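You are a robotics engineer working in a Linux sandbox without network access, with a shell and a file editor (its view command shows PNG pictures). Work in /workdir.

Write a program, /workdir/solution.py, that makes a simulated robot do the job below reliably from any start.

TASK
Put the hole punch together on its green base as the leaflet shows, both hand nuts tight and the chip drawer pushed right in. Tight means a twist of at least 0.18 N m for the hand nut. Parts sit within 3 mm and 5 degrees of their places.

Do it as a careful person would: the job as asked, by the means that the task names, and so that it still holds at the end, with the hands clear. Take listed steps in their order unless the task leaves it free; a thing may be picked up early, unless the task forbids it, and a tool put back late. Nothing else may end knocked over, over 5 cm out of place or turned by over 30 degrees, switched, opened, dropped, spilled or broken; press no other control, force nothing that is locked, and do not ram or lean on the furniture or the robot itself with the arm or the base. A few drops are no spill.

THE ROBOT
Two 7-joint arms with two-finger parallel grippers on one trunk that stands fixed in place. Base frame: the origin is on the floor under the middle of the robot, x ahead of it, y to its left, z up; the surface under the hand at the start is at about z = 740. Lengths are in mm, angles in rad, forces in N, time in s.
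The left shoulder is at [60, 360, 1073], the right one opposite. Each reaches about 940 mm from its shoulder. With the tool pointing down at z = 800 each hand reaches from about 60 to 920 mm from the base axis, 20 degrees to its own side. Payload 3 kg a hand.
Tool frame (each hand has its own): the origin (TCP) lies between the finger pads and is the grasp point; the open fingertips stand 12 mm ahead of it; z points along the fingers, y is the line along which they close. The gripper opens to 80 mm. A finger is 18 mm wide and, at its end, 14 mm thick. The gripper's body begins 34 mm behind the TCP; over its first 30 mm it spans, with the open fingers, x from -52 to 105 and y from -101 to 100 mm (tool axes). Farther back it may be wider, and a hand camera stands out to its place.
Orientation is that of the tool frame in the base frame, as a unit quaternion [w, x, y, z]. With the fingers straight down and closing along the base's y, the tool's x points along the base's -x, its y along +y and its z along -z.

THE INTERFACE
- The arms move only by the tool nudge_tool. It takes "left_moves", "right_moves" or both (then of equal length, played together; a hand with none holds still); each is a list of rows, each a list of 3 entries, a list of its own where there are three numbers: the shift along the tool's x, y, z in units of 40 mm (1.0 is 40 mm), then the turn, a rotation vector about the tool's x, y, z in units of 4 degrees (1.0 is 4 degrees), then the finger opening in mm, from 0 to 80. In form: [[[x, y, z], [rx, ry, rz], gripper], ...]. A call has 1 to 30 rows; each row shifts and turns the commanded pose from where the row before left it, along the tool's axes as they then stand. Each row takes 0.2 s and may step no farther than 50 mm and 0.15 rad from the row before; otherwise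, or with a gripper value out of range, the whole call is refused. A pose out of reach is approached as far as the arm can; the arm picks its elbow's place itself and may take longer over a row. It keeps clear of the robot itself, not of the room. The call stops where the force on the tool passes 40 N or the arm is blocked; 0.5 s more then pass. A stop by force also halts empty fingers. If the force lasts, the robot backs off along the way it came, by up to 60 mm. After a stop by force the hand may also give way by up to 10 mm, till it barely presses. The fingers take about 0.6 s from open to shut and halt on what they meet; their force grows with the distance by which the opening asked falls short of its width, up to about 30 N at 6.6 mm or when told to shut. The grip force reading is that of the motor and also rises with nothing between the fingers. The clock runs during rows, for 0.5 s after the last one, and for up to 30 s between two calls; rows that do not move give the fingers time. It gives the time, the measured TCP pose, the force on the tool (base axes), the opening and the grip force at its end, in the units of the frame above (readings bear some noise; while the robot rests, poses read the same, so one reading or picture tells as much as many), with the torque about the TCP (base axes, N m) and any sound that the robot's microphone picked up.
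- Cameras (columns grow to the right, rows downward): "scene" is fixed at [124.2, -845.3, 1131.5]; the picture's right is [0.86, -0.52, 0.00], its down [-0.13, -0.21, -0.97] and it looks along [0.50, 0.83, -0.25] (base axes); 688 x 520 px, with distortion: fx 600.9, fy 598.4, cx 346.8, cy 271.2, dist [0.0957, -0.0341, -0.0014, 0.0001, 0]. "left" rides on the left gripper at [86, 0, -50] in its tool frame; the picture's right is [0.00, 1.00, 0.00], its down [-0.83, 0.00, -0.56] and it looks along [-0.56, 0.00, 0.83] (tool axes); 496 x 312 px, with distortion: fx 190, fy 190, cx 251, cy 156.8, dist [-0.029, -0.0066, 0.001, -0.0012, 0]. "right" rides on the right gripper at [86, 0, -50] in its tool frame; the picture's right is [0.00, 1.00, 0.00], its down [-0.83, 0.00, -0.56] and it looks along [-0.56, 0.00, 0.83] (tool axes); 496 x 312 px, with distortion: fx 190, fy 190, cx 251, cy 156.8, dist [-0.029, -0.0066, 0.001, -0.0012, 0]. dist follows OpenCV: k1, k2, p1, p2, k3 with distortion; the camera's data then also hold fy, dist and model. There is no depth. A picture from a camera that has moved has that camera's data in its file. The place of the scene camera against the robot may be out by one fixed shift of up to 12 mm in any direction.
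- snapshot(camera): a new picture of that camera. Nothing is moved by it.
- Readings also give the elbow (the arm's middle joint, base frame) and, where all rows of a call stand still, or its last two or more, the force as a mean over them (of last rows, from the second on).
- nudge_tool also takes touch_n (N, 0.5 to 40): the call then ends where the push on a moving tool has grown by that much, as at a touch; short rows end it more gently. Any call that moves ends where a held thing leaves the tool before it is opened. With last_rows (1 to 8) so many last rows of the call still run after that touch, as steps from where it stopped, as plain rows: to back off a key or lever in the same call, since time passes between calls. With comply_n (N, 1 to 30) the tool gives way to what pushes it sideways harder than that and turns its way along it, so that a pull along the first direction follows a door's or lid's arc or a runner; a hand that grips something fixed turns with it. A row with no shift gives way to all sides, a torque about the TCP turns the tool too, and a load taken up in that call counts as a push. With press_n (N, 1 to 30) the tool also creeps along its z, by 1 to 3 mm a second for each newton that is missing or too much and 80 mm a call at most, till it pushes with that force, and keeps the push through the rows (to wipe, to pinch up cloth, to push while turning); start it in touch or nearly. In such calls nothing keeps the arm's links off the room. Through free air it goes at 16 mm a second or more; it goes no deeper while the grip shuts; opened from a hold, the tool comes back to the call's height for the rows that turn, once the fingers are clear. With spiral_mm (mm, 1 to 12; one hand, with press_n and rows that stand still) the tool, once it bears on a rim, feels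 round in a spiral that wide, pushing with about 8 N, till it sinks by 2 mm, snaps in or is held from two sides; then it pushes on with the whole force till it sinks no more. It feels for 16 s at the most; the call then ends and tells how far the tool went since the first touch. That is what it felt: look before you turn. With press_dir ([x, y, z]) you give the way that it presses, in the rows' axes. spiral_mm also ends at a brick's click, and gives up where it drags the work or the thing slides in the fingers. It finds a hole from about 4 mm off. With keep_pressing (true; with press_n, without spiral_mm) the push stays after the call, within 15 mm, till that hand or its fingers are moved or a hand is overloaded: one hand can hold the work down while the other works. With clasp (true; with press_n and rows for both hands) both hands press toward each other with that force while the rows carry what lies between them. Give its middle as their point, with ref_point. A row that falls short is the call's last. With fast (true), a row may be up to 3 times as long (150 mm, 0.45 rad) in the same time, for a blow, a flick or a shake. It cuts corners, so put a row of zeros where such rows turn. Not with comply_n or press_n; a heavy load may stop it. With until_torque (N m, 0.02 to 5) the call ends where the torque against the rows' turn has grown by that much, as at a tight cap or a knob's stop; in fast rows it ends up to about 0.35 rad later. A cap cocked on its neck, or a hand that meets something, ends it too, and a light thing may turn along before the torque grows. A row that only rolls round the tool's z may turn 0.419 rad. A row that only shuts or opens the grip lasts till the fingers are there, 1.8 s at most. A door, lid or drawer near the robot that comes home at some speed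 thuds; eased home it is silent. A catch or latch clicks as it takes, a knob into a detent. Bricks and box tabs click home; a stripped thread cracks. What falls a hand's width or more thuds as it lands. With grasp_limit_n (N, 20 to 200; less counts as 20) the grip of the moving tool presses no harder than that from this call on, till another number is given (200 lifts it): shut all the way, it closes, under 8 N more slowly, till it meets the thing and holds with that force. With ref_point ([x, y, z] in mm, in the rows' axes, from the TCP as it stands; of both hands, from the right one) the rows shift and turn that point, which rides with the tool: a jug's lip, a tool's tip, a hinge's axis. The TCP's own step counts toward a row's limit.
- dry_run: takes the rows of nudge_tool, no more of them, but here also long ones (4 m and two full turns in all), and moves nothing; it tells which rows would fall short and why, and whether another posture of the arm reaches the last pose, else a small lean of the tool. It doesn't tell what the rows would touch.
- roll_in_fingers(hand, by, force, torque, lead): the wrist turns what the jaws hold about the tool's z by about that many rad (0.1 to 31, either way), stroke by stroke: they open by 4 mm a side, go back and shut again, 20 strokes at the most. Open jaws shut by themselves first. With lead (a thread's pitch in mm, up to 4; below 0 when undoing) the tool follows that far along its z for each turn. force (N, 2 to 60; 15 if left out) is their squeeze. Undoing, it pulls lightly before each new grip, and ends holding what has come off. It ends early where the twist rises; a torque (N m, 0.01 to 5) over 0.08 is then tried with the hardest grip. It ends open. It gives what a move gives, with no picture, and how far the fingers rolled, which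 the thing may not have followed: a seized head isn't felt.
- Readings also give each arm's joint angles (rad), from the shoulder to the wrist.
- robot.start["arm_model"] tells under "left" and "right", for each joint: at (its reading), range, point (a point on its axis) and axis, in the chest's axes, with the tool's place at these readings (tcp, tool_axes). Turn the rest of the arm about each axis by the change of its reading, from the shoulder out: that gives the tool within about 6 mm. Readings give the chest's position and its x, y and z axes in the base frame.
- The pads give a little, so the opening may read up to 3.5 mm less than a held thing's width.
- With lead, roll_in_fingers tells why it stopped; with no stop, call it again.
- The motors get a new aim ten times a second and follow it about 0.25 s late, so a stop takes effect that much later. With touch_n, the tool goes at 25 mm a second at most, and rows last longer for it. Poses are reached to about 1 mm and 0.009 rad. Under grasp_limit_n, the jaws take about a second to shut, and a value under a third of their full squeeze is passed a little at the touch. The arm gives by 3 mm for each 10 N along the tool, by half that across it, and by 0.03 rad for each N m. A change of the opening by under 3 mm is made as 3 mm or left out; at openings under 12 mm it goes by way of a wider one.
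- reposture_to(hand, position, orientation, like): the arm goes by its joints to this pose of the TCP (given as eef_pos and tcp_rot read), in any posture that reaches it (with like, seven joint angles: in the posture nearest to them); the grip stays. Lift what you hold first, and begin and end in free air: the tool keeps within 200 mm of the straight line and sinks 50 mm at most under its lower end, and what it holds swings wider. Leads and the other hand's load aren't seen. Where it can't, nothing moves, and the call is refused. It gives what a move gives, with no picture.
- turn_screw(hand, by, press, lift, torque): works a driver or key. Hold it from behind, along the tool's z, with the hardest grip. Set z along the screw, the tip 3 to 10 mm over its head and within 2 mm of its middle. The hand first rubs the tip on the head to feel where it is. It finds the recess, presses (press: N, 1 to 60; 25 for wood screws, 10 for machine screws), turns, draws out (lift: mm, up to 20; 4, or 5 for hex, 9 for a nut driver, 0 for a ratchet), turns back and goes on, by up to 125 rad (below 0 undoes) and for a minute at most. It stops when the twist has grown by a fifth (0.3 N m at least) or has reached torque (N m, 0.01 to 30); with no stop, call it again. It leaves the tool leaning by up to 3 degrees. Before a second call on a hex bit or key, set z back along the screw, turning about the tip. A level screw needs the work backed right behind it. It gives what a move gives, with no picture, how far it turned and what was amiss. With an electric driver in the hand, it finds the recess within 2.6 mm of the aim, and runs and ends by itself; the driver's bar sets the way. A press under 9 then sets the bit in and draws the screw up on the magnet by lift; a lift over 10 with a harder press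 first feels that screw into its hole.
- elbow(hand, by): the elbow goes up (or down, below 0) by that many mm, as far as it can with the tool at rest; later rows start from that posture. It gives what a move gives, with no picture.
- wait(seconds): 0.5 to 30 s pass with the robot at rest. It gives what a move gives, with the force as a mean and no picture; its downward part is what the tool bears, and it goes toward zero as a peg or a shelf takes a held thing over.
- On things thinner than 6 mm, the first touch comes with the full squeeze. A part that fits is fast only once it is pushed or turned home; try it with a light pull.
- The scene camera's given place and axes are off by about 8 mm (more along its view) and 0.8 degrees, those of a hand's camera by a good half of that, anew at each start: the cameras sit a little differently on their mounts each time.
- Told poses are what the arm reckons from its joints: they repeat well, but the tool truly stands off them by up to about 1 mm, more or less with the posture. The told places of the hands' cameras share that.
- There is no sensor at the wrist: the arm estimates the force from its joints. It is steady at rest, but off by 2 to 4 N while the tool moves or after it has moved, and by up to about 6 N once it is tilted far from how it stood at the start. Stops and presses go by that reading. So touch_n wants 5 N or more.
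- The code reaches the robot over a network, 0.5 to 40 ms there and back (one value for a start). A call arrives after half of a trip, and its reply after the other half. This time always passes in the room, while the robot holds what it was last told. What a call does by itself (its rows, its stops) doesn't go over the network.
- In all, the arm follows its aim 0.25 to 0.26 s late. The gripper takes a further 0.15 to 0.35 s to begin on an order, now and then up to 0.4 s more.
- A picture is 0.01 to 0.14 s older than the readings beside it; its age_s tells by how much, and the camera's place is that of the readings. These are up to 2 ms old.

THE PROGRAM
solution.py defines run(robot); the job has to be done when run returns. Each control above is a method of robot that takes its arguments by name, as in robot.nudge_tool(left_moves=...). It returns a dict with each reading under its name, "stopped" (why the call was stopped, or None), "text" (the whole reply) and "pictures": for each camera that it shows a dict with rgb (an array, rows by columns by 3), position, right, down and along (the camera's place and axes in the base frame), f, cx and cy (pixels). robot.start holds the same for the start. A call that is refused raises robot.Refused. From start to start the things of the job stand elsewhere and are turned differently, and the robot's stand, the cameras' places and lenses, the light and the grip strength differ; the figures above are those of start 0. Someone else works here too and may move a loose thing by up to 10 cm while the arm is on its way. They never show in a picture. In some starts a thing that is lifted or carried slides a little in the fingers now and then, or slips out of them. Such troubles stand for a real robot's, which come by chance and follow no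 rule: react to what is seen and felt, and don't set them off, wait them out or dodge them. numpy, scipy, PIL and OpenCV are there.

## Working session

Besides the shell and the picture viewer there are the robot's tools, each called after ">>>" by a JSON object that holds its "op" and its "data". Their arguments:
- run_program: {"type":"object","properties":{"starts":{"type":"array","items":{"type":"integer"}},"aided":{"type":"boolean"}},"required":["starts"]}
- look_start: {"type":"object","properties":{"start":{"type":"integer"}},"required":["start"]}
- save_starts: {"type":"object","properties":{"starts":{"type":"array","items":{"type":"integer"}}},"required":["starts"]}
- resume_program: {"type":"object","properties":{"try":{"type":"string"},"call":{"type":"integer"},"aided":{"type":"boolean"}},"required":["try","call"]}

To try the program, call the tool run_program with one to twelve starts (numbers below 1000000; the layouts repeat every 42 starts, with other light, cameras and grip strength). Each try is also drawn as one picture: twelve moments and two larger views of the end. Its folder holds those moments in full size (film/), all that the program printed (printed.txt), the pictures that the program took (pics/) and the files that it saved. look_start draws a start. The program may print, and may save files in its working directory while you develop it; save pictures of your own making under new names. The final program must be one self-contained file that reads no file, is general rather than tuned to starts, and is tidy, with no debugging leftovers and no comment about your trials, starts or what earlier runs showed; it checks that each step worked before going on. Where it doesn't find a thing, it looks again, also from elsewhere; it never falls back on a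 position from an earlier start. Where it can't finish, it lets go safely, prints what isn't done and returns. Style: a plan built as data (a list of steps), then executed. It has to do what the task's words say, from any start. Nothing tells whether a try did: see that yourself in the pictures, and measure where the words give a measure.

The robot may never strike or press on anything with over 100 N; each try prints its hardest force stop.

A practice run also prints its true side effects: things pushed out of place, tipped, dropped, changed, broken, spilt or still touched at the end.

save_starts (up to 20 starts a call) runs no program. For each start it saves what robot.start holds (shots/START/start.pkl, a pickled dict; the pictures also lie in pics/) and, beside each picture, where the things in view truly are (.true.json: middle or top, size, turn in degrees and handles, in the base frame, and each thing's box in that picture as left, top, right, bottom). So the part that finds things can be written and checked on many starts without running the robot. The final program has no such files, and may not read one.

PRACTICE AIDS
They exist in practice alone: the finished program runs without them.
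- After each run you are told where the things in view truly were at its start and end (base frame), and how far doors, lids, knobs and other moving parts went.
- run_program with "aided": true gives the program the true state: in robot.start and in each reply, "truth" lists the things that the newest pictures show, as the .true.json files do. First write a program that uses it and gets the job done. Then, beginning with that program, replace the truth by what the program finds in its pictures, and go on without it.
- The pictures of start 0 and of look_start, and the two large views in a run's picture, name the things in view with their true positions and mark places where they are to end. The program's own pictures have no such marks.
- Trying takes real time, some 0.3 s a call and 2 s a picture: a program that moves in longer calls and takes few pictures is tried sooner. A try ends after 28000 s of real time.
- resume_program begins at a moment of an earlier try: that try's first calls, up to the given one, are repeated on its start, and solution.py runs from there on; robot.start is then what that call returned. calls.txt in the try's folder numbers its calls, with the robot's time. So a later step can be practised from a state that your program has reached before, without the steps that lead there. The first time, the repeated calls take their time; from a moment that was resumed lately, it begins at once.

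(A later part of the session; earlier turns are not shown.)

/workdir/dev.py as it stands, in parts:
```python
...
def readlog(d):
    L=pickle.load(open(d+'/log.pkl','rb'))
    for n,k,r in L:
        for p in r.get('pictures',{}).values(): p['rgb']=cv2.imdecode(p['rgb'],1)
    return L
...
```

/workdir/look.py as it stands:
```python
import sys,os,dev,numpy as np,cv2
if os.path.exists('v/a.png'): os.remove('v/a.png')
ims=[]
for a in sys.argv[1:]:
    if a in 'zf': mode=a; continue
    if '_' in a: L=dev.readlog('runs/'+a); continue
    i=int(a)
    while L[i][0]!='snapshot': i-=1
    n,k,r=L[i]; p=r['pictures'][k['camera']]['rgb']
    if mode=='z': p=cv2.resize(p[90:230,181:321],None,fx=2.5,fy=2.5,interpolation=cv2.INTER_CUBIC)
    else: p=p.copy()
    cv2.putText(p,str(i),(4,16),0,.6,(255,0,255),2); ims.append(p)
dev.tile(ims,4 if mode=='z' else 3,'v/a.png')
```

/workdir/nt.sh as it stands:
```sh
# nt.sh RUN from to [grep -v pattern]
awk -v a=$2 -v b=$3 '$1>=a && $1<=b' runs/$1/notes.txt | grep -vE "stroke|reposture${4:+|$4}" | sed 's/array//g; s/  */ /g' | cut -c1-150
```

```bash
cd /workdir && sh nt.sh 033_start3 420 700 "sits spring" | cut -c1-130 | head -120; python bias.py pin 033 | tail -52
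```

```text
421 TRUE [620.0, 148.0, 806.0] est [620.1 148.2 806. ] yaw -60.0 tilt 0
422 travel True [ 375.7 -477.9 1081.9] [ 380. -480. 1080.]
426 STEP put a pin through each spring
426 MOVE pin fit left [408. 43.7 749.4] -> [620.1 84.2 779. ] w 14 26.0 26.0 cost 0 0 0
428 refit pin 0.36 [409.1 43. 753.3] [ 1.1 -0.7 3.9] tilt 84
430 at grip [-0.3 -0.1 0. ] 
431 width 10.8 [ 0.1 -1.8 2.2]
432 LOST pin [422.9 59.2 789. ] 0.0 stopped in row 2 (left hand): the held thing left the tool; the commanded pose i
433 look_around [422.3 59. 831.5]
439 refit pin 0.35 [384.2 -53.6 745.3] [ 0.5 0. -0. ] tilt 84
439 refit pin 0.26 [558.6 43.1 745.3] [-0.5 0.1 0. ] tilt 84
439 refit pin 0.38 [481.4 -7.7 745.4] [-0.4 -0.2 0. ] tilt 84
439 sits pin 0.05 [620.4 149. 806.6] [0.3 0.9 2.9] tilt 1
439 sits pin 0.00 [620.8 116.7 806. ] [0.6 0.5 2.4] tilt 1
439 sits pin 0.00 [619.7 84.5 801.3] [-0.5 0.4 -2.3] tilt 0
439 sits pin 0.00 [620.3 51.9 804.3] [ 0.1 -0.3 0.7] tilt 0
439 found pin 1 (0, 8) (([400., 49., 750.]), 0.36)
443 MOVE pin fit left [400. 48.5 750.4] -> [620.1 84.2 779. ] w 14 26.0 26.0 cost 0 0 0
445 refit pin 0.45 [400.8 47.7 750.7] [ 0.8 -0.8 0.3] tilt 69
447 at grip [ 0.2 -0. 0.2] 
448 width 0.0 [-0.3 -1.5 3.9]
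450 look_around [400. 48.5 750.4]
454 refit pin 0.33 [384.1 -53.7 745.3] [-0.2 -0.1 -0. ] tilt 84
454 refit pin 0.16 [559.1 43.1 745.3] [ 0.5 0. -0. ] tilt 84
454 refit pin 0.39 [481.2 -7.2 745.4] [-0.2 0.5 -0. ] tilt 84
454 sits pin 0.03 [620.5 148.6 806.4] [0.4 0.5 2.8] tilt 1
454 sits pin 0.07 [620.4 117.5 806.7] [0.3 1.3 3.1] tilt 1
454 sits pin 0.01 [620.6 83. 806.4] [ 0.5 -1.1 2.8] tilt 1
454 sits pin 0.00 [620. 52.4 803.2] [-0.2 0.2 -0.4] tilt 0
454 found pin 1 (0, 8) (([410., 42., 750.]), 0.37)
454 MOVE pin fit right [409.5 41.9 749.6] -> [620.1 116.2 779. ] w 14 26.0 26.0 cost 0 1 0
459 refit pin 0.36 [410.4 41.2 750.3] [ 0.9 -0.7 0.8] tilt 71
461 at grip [ 0. -0.1 -0.3] 
462 width 0.0 [-2.6 0.9 7.8]
464 look_around [409.5 41.9 749.6]
469 refit pin 0.37 [384.3 -53.3 745.3] [0.2 0.4 0. ] tilt 84
469 refit pin 0.19 [559.2 43.7 745.3] [0.1 0.5 0. ] tilt 84
469 refit pin 0.35 [481.7 -7.5 745.3] [ 0.5 -0.3 -0. ] tilt 84
469 sits pin 0.02 [620.5 148.4 806. ] [0.4 0.2 2.4] tilt 0
469 sits pin 0.08 [621.1 115.6 807.8] [ 0.9 -0.6 4.1] tilt 1
469 sits pin 0.00 [619.8 84.4 801.4] [-0.4 0.2 -2.3] tilt 0
469 sits pin 0.00 [620.4 52.5 804.5] [0.3 0.3 0.8] tilt 0
469 found pin 1 (0, 8) (([409., 41., 750.]), 0.35)
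469 found pin 1 (28, 34, 57) (([665., 13., 790.]), 0.12)
469 MOVE pin fit left [664.7 12.6 789.6] -> [620.1 84.2 779. ] w 14 26.0 26.0 cost 0 1 0
473 refit pin 0.02 [666.8 9.4 789.2] [ 2.1 -3.2 -0.4] tilt 15
475 at grip [ 0.6 0.2 -0.4] 
476 width 0.0 [-1.1 -1.4 2.1]
478 look_around [664.7 12.6 789.6]
485 refit press bar 0.23 [717.7 42.5 758.9] [-0.1 0.2 -0. ] tilt 0
485 refit pin 0.31 [559.2 44.3 745.3] [-0. 0.7 0. ] tilt 84
485 refit pin 0.12 [480.6 -6.5 745.3] [-1.1 1. 0. ] tilt 84
485 sits pin 0.00 [619.9 148.1 803.4] [-0.2 -0. -0.2] tilt 0
485 sits pin 0.00 [621. 115.7 803.4] [ 0.9 -0.4 -0.2] tilt 1
485 sits pin 0.00 [619.3 85.3 804.4] [-0.8 1.2 0.8] tilt 1
485 sits pin 0.00 [620.5 52.3 802.6] [ 0.3 0.1 -1.1] tilt 0
485 found pin 1 (0, 8) (([770., 40., 780.]), 0.08)
485 found pin 1 (28, 34, 57) (([606., 131., 821.]), 0.17)
485 MOVE pin fit left [384.3 -53.3 745.3] -> [620.1 84.2 779. ] w 14 26.0 26.0 cost 1 1 1
487 refit pin 0.38 [384.7 -53.7 745.3] [ 0.5 -0.4 -0. ] tilt 84
489 at grip [ 0. 0.7 -0.1] 
490 width 13.0 [-0.4 1.8 -0.3]
493 in hand 0.14 [0.1 0.3 0.2] [-0.3 -0. 0.2]
493 off [0.8 0. 0.1] 0.3
494 off [-0.5 -0.6 -0.4] 0.4
495 off [-0.2 0.3 0.5] 0.3
495 TRUE [620.0, 84.0, 847.0] est [620.3 83.9 847.2] yaw -45.0 tilt 1
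496 insert 33.6 of 34.0 [ 0. -0.4 -33.6] [-1.4 -0.7 0.5] 
499 sits pin 0.14 [620.2 84.8 803.6] [ 0.1 0.6 -0.1] tilt 1
499 TRUE [620.0, 83.0, 804.0] est [620.1 84.2 803.6] yaw -45.0 tilt 0
503 sits pin 0.33 [619.5 83.6 804.4] [-0.6 -0.6 0.7] tilt 1
503 MOVE pin fit right [409.1 41.4 749.8] -> [620.1 116.2 779. ] w 14 26.0 26.0 cost 0 5 0
506 refit pin 0.38 [409.7 40.6 750.4] [ 0.6 -0.8 0.6] tilt 72
508 at grip [-0.5 0. -0. ] 
509 width 0.0 [-1.7 1.6 8.5]
511 look_around [409.1 41.4 749.8]
516 refit pin 0.17 [558.6 43.3 745.3] [-0.6 -1. -0. ] tilt 84
516 refit pin 0.40 [481.4 -7.6 745.4] [ 0.8 -1.1 0.1] tilt 84
516 refit pin 0.07 [608.3 130.7 821.3] [ 2.5 -0.3 0.2] tilt 165
516 sits pin 0.04 [620.6 148.6 806.7] [0.4 0.4 3. ] tilt 1
516 sits pin 0.07 [621.1 115.1 807.9] [ 1. -1. 4.2] tilt 1
516 sits pin 0.00 [620.2 52.1 804.1] [ 0.1 -0. 0.5] tilt 0
516 found pin 1 (0, 8) (([408., 40., 750.]), 0.4)
516 found pin 1 (28, 34, 57) (([666., 12., 790.]), 0.11)
516 MOVE pin fit left [665.7 11.7 789.6] -> [620.1 116.2 779. ] w 14 26.0 26.0 cost 0 0 0
518 refit pin 0.00 [665.6 14.2 789.5] [-0. 2.5 -0.1] tilt 15
520 at grip [0.3 1.3 0.3] 
521 width 0.0 [0.4 0.1 0.7]
523 look_around [665.7 11.7 789.6]
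529 refit press bar 0.22 [717.9 42.2 758.9] [ 0.1 -0.3 0. ] tilt 0
529 refit pin 0.24 [559.8 43.9 745.3] [1.2 0.6 0. ] tilt 84
529 refit pin 0.11 [481.3 -6.7 745.4] [-0.1 0.9 -0. ] tilt 84
529 sits pin 0.00 [619.8 148.1 803.4] [-0.3 -0. -0.2] tilt 0
529 sits pin 0.00 [621.4 115.5 803.2] [ 1.2 -0.6 -0.5] tilt 1
529 sits pin 0.00 [620.6 52.1 803.1] [ 0.5 -0.1 -0.5] tilt 0
529 found pin 1 (0, 8) (([763., -62., 770.]), 0.11)
529 found pin 1 (28, 34, 57) (([606., 131., 821.]), 0.16)
529 MOVE pin fit right [481.3 -6.7 745.4] -> [501.4 -12.1 742.7] w 14 26.0 26.0 cost 0 0 0
532 refit pin 0.21 [481. -5.7 745.3] [-0.3 1. -0.1] tilt 84
534 at grip [ 0.2 -0.2 -0.8] 
535 width 13.0 [-0.1 -0.6 3. ]
542 refit pin 0.31 [478.4 -3.4 745.3] [-2.1 -4. -1.4] tilt 84
542 TRUE [479.0, -3.0, 745.0] est [478.4 -3.4 745.3] yaw -121.0 tilt 84
542 MOVE pin fit left [478.4 -3.4 745.3] -> [501.4 -12.1 742.7] w 14 26.0 26.0 cost 0 0 0
544 travel True [462.7 3.6 801.3] [460.4 4.9 799.1]
545 refit pin 0.29 [479. -3.2 745.3] [0.6 0.3 0. ] tilt 84
547 at grip [ 0.9 -0. 0.6] 
548 width 13.0 [ 1.5 -0.6 1.5]
554 refit pin 0.20 [481.5 -0.5 745.3] [ 2.6 -1.5 -0.2] tilt 84
554 TRUE [479.0, 1.0, 745.0] est [481.5 -0.5 745.3] yaw -126.0 tilt 84
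554 MOVE pin fit left [408.1 40.5 750. ] -> [426.4 -37.1 742.7] w 14 26.0 26.0 cost 0 0 0
556 refit pin 0.25 [409.7 40.2 749.8] [ 1.6 -0.3 -0.2] tilt 70
558 at grip [ 0.1 -0.1 0.1] 
559 width 0.0 [-0.5 1.9 6.5]
561 look_around [408.1 40.5 750. ]
565 refit pin 0.20 [559. 43.3 745.3] [-0.8 -0.6 -0. ] tilt 84
565 refit pin 0.10 [607.5 132.8 821.6] [1.2 1.7 0.7] tilt 163
565 refit pin 0.17 [479.6 -0.2 745.4] [-1.9 0.3 0.1] tilt 84
565 MOVE pin fit right [479.6 -0.2 745.4] -> [620.1 116.2 779. ] w 14 26.0 26.0 cost 1 1 1
570 refit pin 0.41 [478.8 0.8 745.3] [-0.8 1. -0.1] tilt 84
033_start0 410 r T-e [-0.1 -0.1  0.7] corr [-0.7 -0.   0.1] off [0.2 0.  0.3] hand [ 0.2 -0.1  0.2] p34 -> 34.0 t 0
033_start0 432 r T-e [0.9 0.4 3.4] corr [-0.7 -0.   0.1] off [ 0.1 -0.2  0.1] hand [1.7 0.9 2.3] p42 -> 33.7 t 1
033_start1 422 r T-e [-0.4 -0.2  0.7] corr [ 0.2 -0.2  0.3] off [-0.1 -0.6 -0.6] hand [ 0.4 -1.6  0.3] p34 -> 34.1 t 1
033_start1 442 l T-e [-0.  -0.7 -0.5] corr [-0.3  0.   0.3] off [-0.3  0.4 -0.9] hand [ 0.4 -0.   0.4] p34 -> 33.9 t 1
033_start1 459 l T-e [ 0.5 -1.   0. ] corr [-0.3  0.   0.3] off [ 0.2  0.1 -0.4] hand [ 0.5 -0.5  0.5] p42 -> 34.7 t 1
033_start1 488 r T-e [-0.3 -0.8  0.3] corr [ 0.3 -0.1  0.3] off [0.  0.1 0. ] hand [ 2.2 -0.8  2. ] p42 -> 33.9 t 1
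033_start27 389 r T-e [0.3 0.1 0.4] corr [-0.3  0.3 -0.4] off [0.5 0.3 0.1] hand [ 0.2 -0.7  0.2] p34 -> 34.8 t 1
033_start27 408 l T-e [0.3 0.2 0.4] corr [ 0.4 -0.2 -0.4] off [ 0.2 -0.   0.1] hand [-0.1  0.6 -0.3] p34 -> 34.1 t 2
033_start27 426 l T-e [-0.1 -1.3  0.3] corr [ 0.4  0.1 -0.4] off [ 0.   0.  -0.1] hand [ 0.1 -2.1  0.1] p49 -> 30.9 t 3
033_start27 451 r T-e [-0.5 -0.9  0.6] corr [-0.4  0.2 -0.4] off [-0.4 -0.8  0.3] hand [ 0.1 -0.4 -0. ] p42 -> 34.5 t 1
033_start29 384 r T-e [-0.4 -0.2 -0.2] corr [-0.5 -0.3  0.1] off [-0.  -0.1 -0.6] hand [0.  0.3 0.1] p34 -> 33.4 t 0
033_start29 408 l T-e [ 0.3 -0.2  0.3] corr [0.4 0.4 0.1] off [-0.3  0.4 -0.1] hand [-0.1 -0.6 -0.2] p34 -> 33.3 t 1
033_start29 431 l T-e [-0.1  0.3 -0.9] corr [0.4 0.4 0.1] off [-0.4  0.3 -0.3] hand [4.2 0.1 0.2] p45 -> 7.7 t 1
033_start29 462 l T-e [ 0.   0.7 -0.8] corr [0.1 0.6 0.1] off [-0.1  0.4 -0.2] hand [1.5 0.7 1.7] p34 -> 34.1 t 1
033_start29 486 l T-e [ 0.1 -0.3  0.4] corr [-0.5  0.3  0.1] off [ 0.   0.4 -0.9] hand [1.6 1.2 1.8] p34 -> 34.1 t 0
033_start3 495 l T-e [ 0.1 -0.3 -0.2] corr [ 0.1  0.3 -0.2] off [ 0.3 -0.2  0.5] hand [0.1 0.3 0.2] p34 -> 33.6 t 1
033_start3 578 r T-e [ 0.5 -0.2  0.3] corr [-0.1 -0.3 -0.2] off [-0.6 -0.4 -0.1] hand [-0.1  0.3 -0.1] p34 -> 33.1 t 0
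033_start3 600 l T-e [ 0.2  0.5 -0.7] corr [ 0.1  0.3 -0.2] off [ 0.2 -0.4  0. ] hand [0.8 0.5 0.8] p49 -> 33.4 t 1
033_start3 695 l T-e [0.2 0.  0.7] corr [-0.3 -0.1 -0.2] off [-0.1  0.1  0.3] hand [-0.1 -0.1 -0.2] p34 -> 33.7 t 1
033_start4 364 l T-e [-4.6 -1.9  1.2] corr [0.3 0.3 0.1] off [-0.5 -0.2 -0.2] hand [ 5.2  0.4 -2.6] p44 -> 7.1 t 2
033_start4 392 l T-e [-0.9  0.7 -0.6] corr [ 0.3 -0.2  0.1] off [-0.4 -0.7  0. ] hand [0.2 0.8 0.3] p0 -> 34.1 t 2
033_start4 414 l T-e [-0.  -0.2 -0.3] corr [0.4 0.1 0.1] off [ 0.1 -0.2  0.3] hand [0.1 1.6 0.3] p34 -> 33.8 t 0
033_start4 432 r T-e [ 0.  -0.4  0.4] corr [-0.4 -0.   0.1] off [-0.1  0.5  0. ] hand [0.3 0.  0.2] p42 -> 34.0 t 1
033_start4 452 l T-e [ 0.3 -0.6  0.3] corr [ 0.4 -0.   0.1] off [ 0.3 -0.4  0. ] hand [0.1 0.3 0.2] p56 -> 34.4 t 0
033_start41 387 r T-e [-0.8  0.5  0.3] corr [ 0.1 -0.9  0.1] off [-0.1  0.3  0. ] hand [0.1 0.5 0.2] p34 -> 33.7 t 0
033_start41 407 l T-e [-0.4 -0.1  0.1] corr [-0.7  0.6  0.1] off [-0.   0.7 -0.3] hand [-0.9 -0.4 -0.9] p34 -> 33.6 t 1
033_start41 426 r T-e [-1.5  0.3 -0.6] corr [ 0.5 -0.8  0.1] off [0.1 0.3 0. ] hand [ 2.1 -0.1  2. ] p42 -> 30.3 t 1
033_start41 475 l T-e [-0.3  0.5  0.1] corr [-0.9  0.2  0.1] off [ 0.3  0.5 -0.2] hand [0.5 0.1 0.5] p49 -> 34.4 t 1
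033_start5 478 r T-e [-1.1 -0.1  0.1] corr [ 0.1  0.3 -0.1] off [-0.4 -0.2 -0.3] hand [ 2.2 -0.4  2.5] p34 -> 34.3 t 1
033_start5 499 l T-e [ 0.3  0.9 -0.4] corr [ 0.2 -0.3 -0.1] off [-0.1  0.2  0.3] hand [0.4 0.4 0.4] p34 -> 34.7 t 1
033_start5 521 r T-e [-0.4 -0.4 -0.5] corr [-0.1  0.3 -0.1] off [0.3 0.2 0.2] hand [0.6 0.3 0.7] p42 -> 34.2 t 0
033_start5 541 r T-e [0.4 0.7 0. ] corr [ 0.3 -0.1 -0.1] off [ 0.5 -0.1  0.6] hand [ 0.4 -0.4  0.4] p34 -> 33.6 t 1
033_start7 387 l T-e [ 0.4 -0.4  0.4] corr [-0.1  0.7  0.3] off [ 0.4 -0.2  0.1] hand [ 0.  -0.5  0.1] p49 -> 30.5 t 1
033_start7 411 r T-e [-0.4  0.2  0.8] corr [-0.5 -0.5  0.3] off [-0.2  0.3  0.5] hand [ 0.  -0.3  0.1] p34 -> 34.2 t 1
033_start7 430 r T-e [-0.7 -0.5  0.4] corr [-0.5 -0.5  0.3] off [-0.4  0.4  0.1] hand [-0.  -0.4  0.1] p42 -> 34.5 t 0
033_start7 451 l T-e [0.4 0.1 0.2] corr [-0.1  0.7  0.3] off [-0.2 -0.5 -0.1] hand [0.1 0.1 0.1] p49 -> 33.4 t 0
033_start8 383 l T-e [-0.3 -0.7 -2.1] corr [-0.2 -0.3  0.4] off [ 0.1 -0.1 -0.5] hand [1.4 0.2 1.7] p34 -> 34.2 t 0
033_start8 403 r T-e [ 0.3  0.3 -0.1] corr [0.3 0.1 0.4] off [-0.4  0.   0.5] hand [ 0.5 -0.3  0.6] p34 -> 34.0 t 0
033_start8 420 l T-e [ 0.9 -0.8  0.4] corr [-0.3 -0.2  0.4] off [ 0.4 -0.4 -0.9] hand [ 0.3 -0.1  0.3] p42 -> 34.5 t 0
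033_start8 441 r T-e [ 0.3 -0.5 -0.1] corr [0.3 0.2 0.4] off [-0.2 -0.2  0.5] hand [ 0.2 -0.8  0.4] p42 -> 34.2 t 1
True 40 
 median [ 0.   -0.2   0.3  -0.1   0.05  0.1   0.    0.03  0.    0.25 -0.05  0.2  34.23 34.    1.  ] 
 mean [-0.03 -0.14  0.14 -0.08  0.05  0.07 -0.    0.02 -0.03  0.66 -0.1   0.43 38.98 32.38  0.72] 
 sd [0.49 0.54 0.76 0.41 0.36 0.23 0.27 0.34 0.39 1.09 0.72 0.9  6.09 6.   0.63]
  axis 0 sd T-e 0.49 sd T-e+corr 0.65 half 0.53
  axis 1 sd T-e 0.54 sd T-e+corr 0.63 half 0.56
False 1 
 median [-0.85  0.73 -0.6   0.35 -0.2   0.1  -0.4  -0.69  0.    0.2   0.8   0.3   0.41 34.1   2.  ] 
 mean [-0.85  0.73 -0.6   0.35 -0.2   0.1  -0.4  -0.69  0.    0.2   0.8   0.3   0.41 34.1   2.  ] 
 sd [0. 0. 0. 0. 0. 0. 0. 0. 0. 0. 0. 0. 0. 0. 0.]
  axis 0 sd T-e 0.0 sd T-e+corr 0.0 half 0.0
  axis 1 sd T-e 0.0 sd T-e+corr 0.0 half 0.0
```

```bash
cd /workdir && export OMP_NUM_THREADS=1 OPENBLAS_NUM_THREADS=1 && cat rv.py && python - <<'E'
import dev,numpy as np
L=dev.readlog('runs/033_start3')
for i in (0,20,427,444,458,505,555,690):
    for j in range(i,len(L)):
        t=L[j][2].get('truth')
        if t:
            ps=[x for x in t if 'pin' in x['name'] or 'board' in x['name']]
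            if ps:
                print(j,[(x['name'][:8],x.get('middle') or x.get('top'),x.get('size'),x.get('turn')) for x in ps]); break
E
sh nt.sh 033_start3 600 700 "sits" | cut -c1-130; grep -n "MOVE pin" runs/033_start3/notes.txt | head -5 | cut -c1-150
```

```text
from vis import *
import re,os
globals().update({k:v for k,v in S.__dict__.items() if k[0]!='_'})
class Run:
    def __init__(s,name,cal=True):
        s.d='runs/'+name; s.L=dev.readlog(s.d); r=R(); r.start=s.L[0][2]
        for side in SIDES:
            if side not in r.start['pictures']: r.start['pictures'][side]=next(x[2]['pictures'][x[1]['camera']] for x in s.L if x[0]=='snapshot')
        s.H={k:Hand(r,k) for k in SIDES}
        for k,c in pickle.load(open(s.d+'/cal.pkl','rb')).items(): s.H[k].offset,s.H[k].mount,s.H[k].table_tint=c
        s.states=sorted(int(f[6:-4]) for f in os.listdir(s.d) if f.startswith('state_'))
        s.notes=[(int(l.split()[0]),l) for l in open(s.d+'/notes.txt') if l[0].isdigit()]
        if int(name[:3])<=31 and cal:
            for h in s.H.values(): h.offset,h.mount=np.eye(4),h.told_mount
            s.base=calibrate(s.job(34).base,[s.view(i) for i in range(3,35) if s.L[i][0]=='snapshot'])
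    def view(s,i):
        while s.L[i][0]!='snapshot': i-=1
        c=s.L[i][1]['camera']; h=s.H[c]
        h.read(next(x[2] for x in s.L[i::-1] if c+'_width' in x[2]))
        return View(s.L[i][2]['pictures'][c],h)
    def job(s,i):
        st=pickle.load(open(s.d+'/state_%d.pkl'%max(n for n in s.states if n<=i),'rb')); j=Job(list(s.H.values()))
        for n,p,seated,so in st['things']:
            t=Thing(KIND.get(n) or Kind(n,[Solid(*x) for x in so],pitch=30),p); j.things.append(t)
            if seated: j.seated.append(t)
            if n=='base': j.base=t
        return j
    def true(s,i): return s.L[i][2].get('truth',[])
    def hovers(s,kind):
        out=[]
        for (n,l),(m,k) in zip(s.notes,s.notes[1:]):
            if 'MOVE '+kind in l:
                m=next(m for m,k in s.notes if m>n and 'refit' in k)
                p=np.array(re.search(r'\[(.*?)\]',l)[1].split(),float); j=s.job(n)
                t=min([t for t in j.things if t.kind.name==kind],key=lambda t:np.linalg.norm(t.middle-p)); out.append((m,t,j.without(t)))
        return out
    def held(s,kind):
        """(call, estimated middle, truth) at each line-up's end"""
        out=[]; cur=None
        for (n,l),(m,k) in zip(s.notes,s.notes[1:]):
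            if 'MOVE' in l: cur=l
            if 'TRUE' in l and 'insert' in k and 'MOVE '+kind in cur:
                a,b=re.findall(r'\[(.*?)\]',l)[:2]; out.append((n,np.array(b.split(),float),np.array(a.split(','),float),float(l.split()[-1])))
        return out
0 [('punch pi', None, [14.0, 14.0, 49.0], None), ('punch pi', None, [14.0, 14.0, 49.0], None), ('punch pi', None, [14.0, 14.0, 49.0], None), ('punch pi', None, [14.0, 14.0, 49.0], None)]
20 [('punch pi', None, [14.0, 14.0, 49.0], None), ('punch pi', None, [14.0, 14.0, 49.0], None), ('punch pi', None, [14.0, 14.0, 49.0], None), ('punch pi', None, [14.0, 14.0, 49.0], None)]
427 [('punch pi', None, [14.0, 14.0, 49.0], None), ('punch pi', None, [14.0, 14.0, 49.0], None), ('punch pi', None, [14.0, 14.0, 49.0], None), ('punch pi', None, [14.0, 14.0, 49.0], None)]
444 [('punch pi', None, [14.0, 14.0, 49.0], None), ('punch pi', None, [14.0, 14.0, 49.0], None), ('punch pi', None, [14.0, 14.0, 49.0], None), ('punch pi', None, [14.0, 14.0, 49.0], None)]
458 [('punch pi', None, [14.0, 14.0, 49.0], None), ('punch pi', None, [14.0, 14.0, 49.0], None), ('punch pi', None, [14.0, 14.0, 49.0], None), ('punch pi', None, [14.0, 14.0, 49.0], None)]
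505 [('punch pi', None, [14.0, 14.0, 49.0], None), ('punch pi', None, [14.0, 14.0, 49.0], None), ('punch pi', None, [14.0, 14.0, 49.0], None), ('punch pi', None, [14.0, 14.0, 49.0], None)]
555 [('punch pi', None, [14.0, 14.0, 49.0], None), ('punch pi', None, [14.0, 14.0, 49.0], None), ('punch pi', None, [14.0, 14.0, 49.0], None), ('punch pi', None, [14.0, 14.0, 49.0], None)]
690 [('punch pi', None, [14.0, 14.0, 49.0], None), ('punch pi', None, [14.0, 14.0, 49.0], None), ('punch pi', None, [14.0, 14.0, 49.0], None), ('punch pi', None, [14.0, 14.0, 49.0], None)]
600 off [-0.4 0.2 -0. ] 0.3
600 TRUE [621.0, 148.0, 847.0] est [620.5 147.8 847.7] yaw -165.0 tilt 1
601 insert 33.4 of 34.0 [ -0.4 0.2 -33.4] [-1.5 -1.6 -1. ] 
604 TRUE [620.0, 148.0, 804.0] est [620.1 148.2 803.6] yaw -165.0 tilt 0
608 look_around [607.5 132.8 821.6]
614 refit press bar 0.17 [717.5 42.1 758.9] [-0.4 -0.1 -0. ] tilt 0
614 found pin 1 (0, 8) (([742., 34., 769.]), 0.1)
614 found pin 1 (28, 34, 57) (([614., 131., 825.]), 0.14)
614 look_around [614.2 130.6 824.8]
620 refit press bar 0.17 [717.6 42.2 758.9] [ 0.1 0.1 -0. ] tilt 0
620 found pin 1 (0, 8) (([768., 48., 759.]), 0.09)
620 found pin 1 (28, 34, 57) (([617., 129., 823.]), 0.11)
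620 look_for pin
654 refit chip drawer 0.55 [ 455.9 -199.7 747.8] [ 0.3 0.6 -0.4] tilt 0
654 refit press bar 0.25 [717.5 42.2 758.9] [-0.2 0. -0. ] tilt 0
654 found pin 1 (0, 8) (([411., 39., 745.]), 0.34)
654 found pin 1 (28, 34, 57) (([642., 39., 820.]), 0.06)
654 look_for pin
686 refit chip drawer 0.61 [ 455.8 -199.9 747.7] [-0.1 -0.1 -0.1] tilt 0
686 refit press bar 0.28 [717.5 42.3 758.8] [ 0. 0. -0.] tilt 0
686 refit pin 0.37 [410.8 39. 745.3] [ 0.1 -0.5 -0.1] tilt 84
686 found pin 1 (0, 8) (([582., 625., 745.]), 0.12)
686 MOVE pin fit left [410.8 39. 745.3] -> [620.1 52.2 779. ] w 14 26.0 26.0 cost 1 0 4
688 refit pin 0.44 [411.2 38.9 745.3] [ 0.4 -0. -0. ] tilt 84
690 at grip [-0.4 0.1 0.5] 
691 width 13.0 [-1.3 -2.4 -0.3]
694 in hand 0.18 [-0.1 -0.1 -0.2] [ 0.1 0. -0.1]
694 off [-0.2 0. -1.3] 0.4
695 off [-0. 0.1 0.3] 0.2
695 TRUE [620.0, 52.0, 848.0] est [620.2 52.1 847.3] yaw 94.0 tilt 1
696 insert 33.7 of 34.0 [ 0.5 -0.1 -33.7] [-1. 0.3 -0.2] 
699 TRUE [620.0, 52.0, 804.0] est [620.1 52.2 803.6] yaw 101.0 tilt 0
66:95 MOVE pin fit right [ 777.5 -241.4  745.2] -> [401.4 -37.6 742.7] w 14 26.0 26.0 cost 0 0 0
72:108 MOVE pin lift right [ 589.1 -111.7  753.3] -> [392.9  28.9 742.7] w 9 21.0 21.0 cost 3 0 0
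82:116 MOVE pin lift right [ 594.3 -113.4  753.3] -> [383.9  37.9 742.7] w 17 29.0 29.0 cost 2 1 0
280:426 MOVE pin fit left [408.   43.7 749.4] -> [620.1  84.2 779. ] w 14 26.0 26.0 cost 0 0 0
299:443 MOVE pin fit left [400.   48.5 750.4] -> [620.1  84.2 779. ] w 14 26.0 26.0 cost 0 0 0
```

```bash
cd /workdir && export OMP_NUM_THREADS=1 OPENBLAS_NUM_THREADS=1 && python look.py 033_start3 f 427 444 458 505 555 436 && ls v/a.png
```

```text
v/a.png
```

View /workdir/v/a.png

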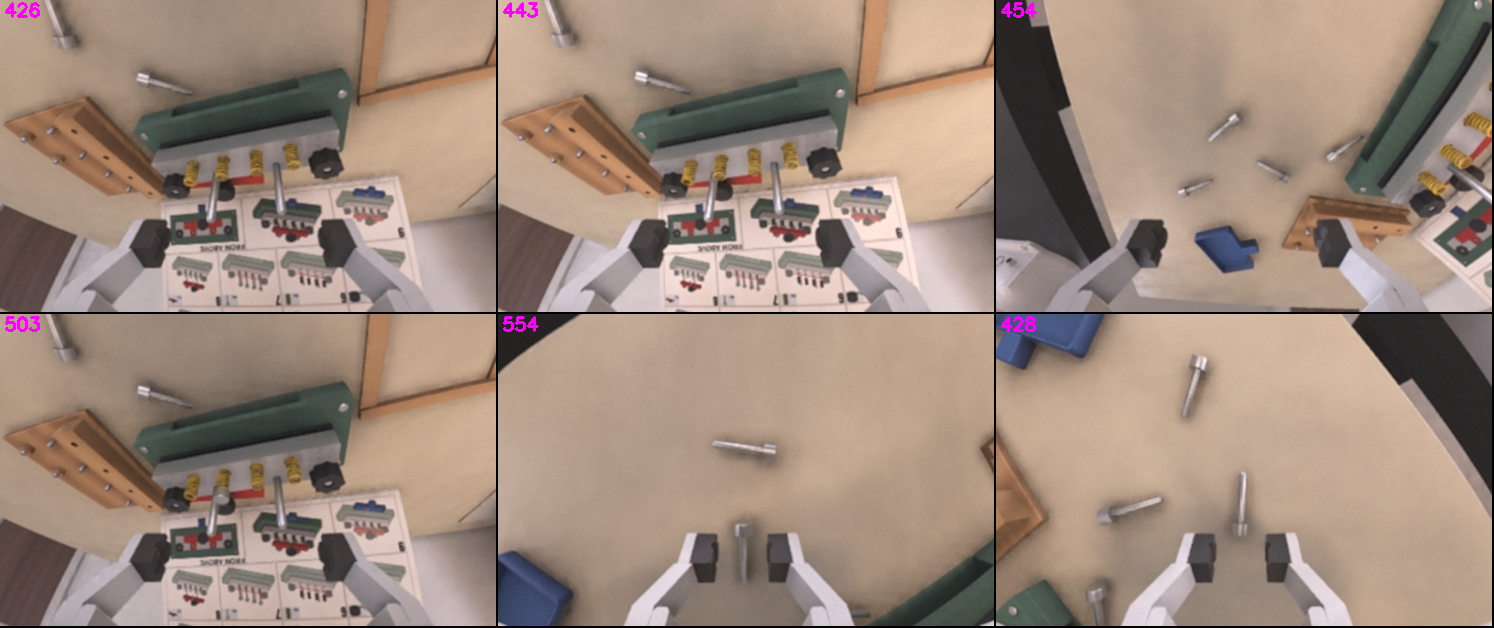

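```bash
cd /workdir && export OMP_NUM_THREADS=1 OPENBLAS_NUM_THREADS=1 && sh nt.sh 033_start3 90 135 | cut -c1-140; python - <<'E'
import dev,numpy as np
L=dev.readlog('runs/033_start3')
for i in (0,114,125,427,444,458,505,555,690):
    for j in range(i,len(L)):
        t=L[j][2].get('truth')
        if t:
            ps=[x for x in t if 'pin' in x['name']]
            if ps:
                if i==0: print(ps[0])
                print(j,[{k:v for k,v in x.items() if k not in('name','size','box')} for x in ps]); break
E
```

```text
95 refit spring 0.61 [455.2 -74.4 752.9] [-0.2 0.4 -0.2] tilt 0
95 TRUE [455.0, -75.0, 753.0] est [455.2 -74.4 752.9] yaw 154.0 tilt 0
95 MOVE pin fit right [ 777.5 -241.4 745.2] -> [401.4 -37.6 742.7] w 14 26.0 26.0 cost 0 0 0
99 refit pin 0.25 [ 776.9 -240.3 745.3] [-0.6 1.1 0.1] tilt 84
101 at grip [ 0.6 -1. 0.1] 
102 width 13.0 [-3.3 -2.6 2.1]
108 refit pin 0.28 [384. -53.5 745.3] [ 2.2 -3.7 0.1] tilt 84
108 TRUE [384.0, -54.0, 745.0] est [384. -53.5 745.3] yaw -62.0 tilt 84
108 MOVE pin lift right [ 589.1 -111.7 753.3] -> [392.9 28.9 742.7] w 9 21.0 21.0 cost 3 0 0
110 refit pin 0.28 [ 594.8 -114.2 753.3] [ 5.7 -2.5 0. ] tilt 84
110 look_around [ 589.1 -111.7 753.3]
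116 refit press bar 0.21 [717.8 42.3 759. ] [ 0.5 -0.1 -0. ] tilt 0
116 refit hand nut 0.25 [ 654. -161.7 756. ] [-0.3 -0.1 0.1] tilt 0
116 refit spring 0.57 [ 785.6 -185.8 752.9] [-0.1 0.4 0.1] tilt 0
116 refit pin 0.10 [559.8 44. 745.3] [ 0.8 0.2 -0.1] tilt 84
116 refit pin 0.19 [481.2 -6. 745.3] [ 0.7 0.8 -0.1] tilt 84
116 refit spring 0.52 [455.8 -74.8 753. ] [ 0.6 -0.4 0.1] tilt 0
116 found pin 1 (0, 8) (([ 594., -113., 753.]), 0.24)
116 MOVE pin lift right [ 594.3 -113.4 753.3] -> [383.9 37.9 742.7] w 17 29.0 29.0 cost 2 1 0
118 refit pin 0.03 [ 593.2 -113.4 753.3] [-1.1 0. -0. ] tilt 84
120 at grip [0.2 0.1 0.4] 
121 width 13.0 [-1.6 -0.6 3.9]
129 refit pin 0.01 [406.3 46.6 745.3] [ 0.8 -3.1 -0.3] tilt 84
129 look_around [405.6 49.6 745.6]
135 refit spring 0.51 [539.6 180.2 752.9] [ 0.2 -0.1 0. ] tilt 0
135 refit spring 0.62 [493.5 56. 752.9] [-0.3 0. 0. ] tilt 0
135 refit pin 0.34 [383.7 -53.6 745.3] [-0.3 -0.1 0. ] tilt 84
135 refit pin 0.17 [559.1 43. 745.3] [-0.7 -1. -0. ] tilt 84
135 refit pin 0.39 [481.8 -7.5 745.4] [ 0.6 -1.4 0.1] tilt 84
135 refit spring 0.50 [455.1 -74.1 752.9] [-0.6 0.7 -0.1] tilt 0
135 found pin 1 (0, 8) (([408., 44., 749.]), 0.39)
135 TRUE [410.0, 44.0, 745.0] est [408. 43.7 749.4] yaw 129.0 tilt 84
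135 MOVE chip drawer fit right [ 613.5 -312.8 747.7] -> [ 455.6 -199.6 740. ] w 24 36.0 36.0 cost 0 0 0
{'name': 'punch pin', 'centre': [481.0, -7.0, 745.0], 'size': [14.0, 14.0, 49.0], 'yaw': 68.0, 'tilt': 84, 'foot_top_z': [736.0, 755.0]}
0 [{'centre': [481.0, -7.0, 745.0], 'yaw': 68.0, 'tilt': 84, 'foot_top_z': [736.0, 755.0]}, {'centre': [777.0, -241.0, 745.0], 'yaw': 58.0, 'tilt': 84, 'foot_top_z': [736.0, 755.0]}, {'centre': [559.0, 43.0, 745.0], 'yaw': 143.0, 'tilt': 84, 'foot_top_z': [734.0, 756.0]}, {'centre': [589.0, -112.0, 753.0], 'yaw': -23.0, 'tilt': 84, 'foot_top_z': [744.0, 763.0]}]
114 [{'centre': [481.0, -7.0, 745.0], 'yaw': 68.0, 'tilt': 84, 'foot_top_z': [736.0, 755.0]}, {'centre': [384.0, -54.0, 745.0], 'yaw': -62.0, 'tilt': 84, 'foot_top_z': [733.0, 757.0]}, {'centre': [559.0, 43.0, 745.0], 'yaw': 143.0, 'tilt': 84, 'foot_top_z': [734.0, 756.0]}, {'centre': [594.0, -114.0, 753.0], 'yaw': -27.0, 'tilt': 84, 'foot_top_z': [741.0, 765.0]}]
125 [{'centre': [481.0, -7.0, 745.0], 'yaw': 68.0, 'tilt': 84, 'foot_top_z': [736.0, 755.0]}, {'centre': [384.0, -54.0, 745.0], 'yaw': -62.0, 'tilt': 84, 'foot_top_z': [733.0, 757.0]}, {'centre': [559.0, 43.0, 745.0], 'yaw': 143.0, 'tilt': 84, 'foot_top_z': [734.0, 756.0]}, {'centre': [408.0, 45.0, 767.0], 'yaw': 130.0, 'tilt': 85, 'foot_top_z': [755.0, 778.0]}]
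427 [{'centre': [481.0, -7.0, 745.0], 'yaw': 68.0, 'tilt': 84, 'foot_top_z': [736.0, 755.0]}, {'centre': [384.0, -54.0, 745.0], 'yaw': -62.0, 'tilt': 84, 'foot_top_z': [733.0, 757.0]}, {'centre': [559.0, 43.0, 745.0], 'yaw': 143.0, 'tilt': 84, 'foot_top_z': [734.0, 756.0]}, {'centre': [410.0, 44.0, 745.0], 'yaw': 129.0, 'tilt': 84, 'foot_top_z': [733.0, 758.0]}]
444 [{'centre': [481.0, -7.0, 745.0], 'yaw': 68.0, 'tilt': 84, 'foot_top_z': [736.0, 755.0]}, {'centre': [384.0, -54.0, 745.0], 'yaw': -62.0, 'tilt': 84, 'foot_top_z': [733.0, 757.0]}, {'centre': [559.0, 43.0, 745.0], 'yaw': 143.0, 'tilt': 84, 'foot_top_z': [734.0, 756.0]}, {'centre': [402.0, 49.0, 745.0], 'yaw': -29.0, 'tilt': 84, 'foot_top_z': [734.0, 757.0]}]
458 [{'centre': [481.0, -7.0, 745.0], 'yaw': 68.0, 'tilt': 84, 'foot_top_z': [736.0, 755.0]}, {'centre': [384.0, -54.0, 745.0], 'yaw': -62.0, 'tilt': 84, 'foot_top_z': [733.0, 757.0]}, {'centre': [559.0, 43.0, 745.0], 'yaw': 143.0, 'tilt': 84, 'foot_top_z': [734.0, 756.0]}, {'centre': [411.0, 42.0, 745.0], 'yaw': 135.0, 'tilt': 84, 'foot_top_z': [733.0, 758.0]}]
505 [{'centre': [481.0, -7.0, 745.0], 'yaw': 68.0, 'tilt': 84, 'foot_top_z': [736.0, 755.0]}, {'centre': [620.0, 83.0, 804.0], 'yaw': -45.0, 'tilt': 0, 'foot_top_z': [779.0, 828.0]}, {'centre': [559.0, 43.0, 745.0], 'yaw': 143.0, 'tilt': 84, 'foot_top_z': [734.0, 756.0]}, {'centre': [410.0, 41.0, 745.0], 'yaw': 135.0, 'tilt': 84, 'foot_top_z': [733.0, 757.0]}]
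555 [{'centre': [479.0, 1.0, 745.0], 'yaw': -126.0, 'tilt': 84, 'foot_top_z': [733.0, 757.0]}, {'centre': [620.0, 83.0, 804.0], 'yaw': -45.0, 'tilt': 0, 'foot_top_z': [779.0, 828.0]}, {'centre': [559.0, 43.0, 745.0], 'yaw': 143.0, 'tilt': 84, 'foot_top_z': [734.0, 756.0]}, {'centre': [410.0, 41.0, 745.0], 'yaw': 135.0, 'tilt': 84, 'foot_top_z': [733.0, 757.0]}]
690 [{'centre': [620.0, 115.0, 804.0], 'yaw': 135.0, 'tilt': 0, 'foot_top_z': [779.0, 828.0]}, {'centre': [620.0, 83.0, 804.0], 'yaw': -45.0, 'tilt': 0, 'foot_top_z': [779.0, 828.0]}, {'centre': [620.0, 148.0, 804.0], 'yaw': -165.0, 'tilt': 0, 'foot_top_z': [779.0, 828.0]}, {'centre': [411.0, 39.0, 745.0], 'yaw': 137.0, 'tilt': 84, 'foot_top_z': [733.0, 757.0]}]
```

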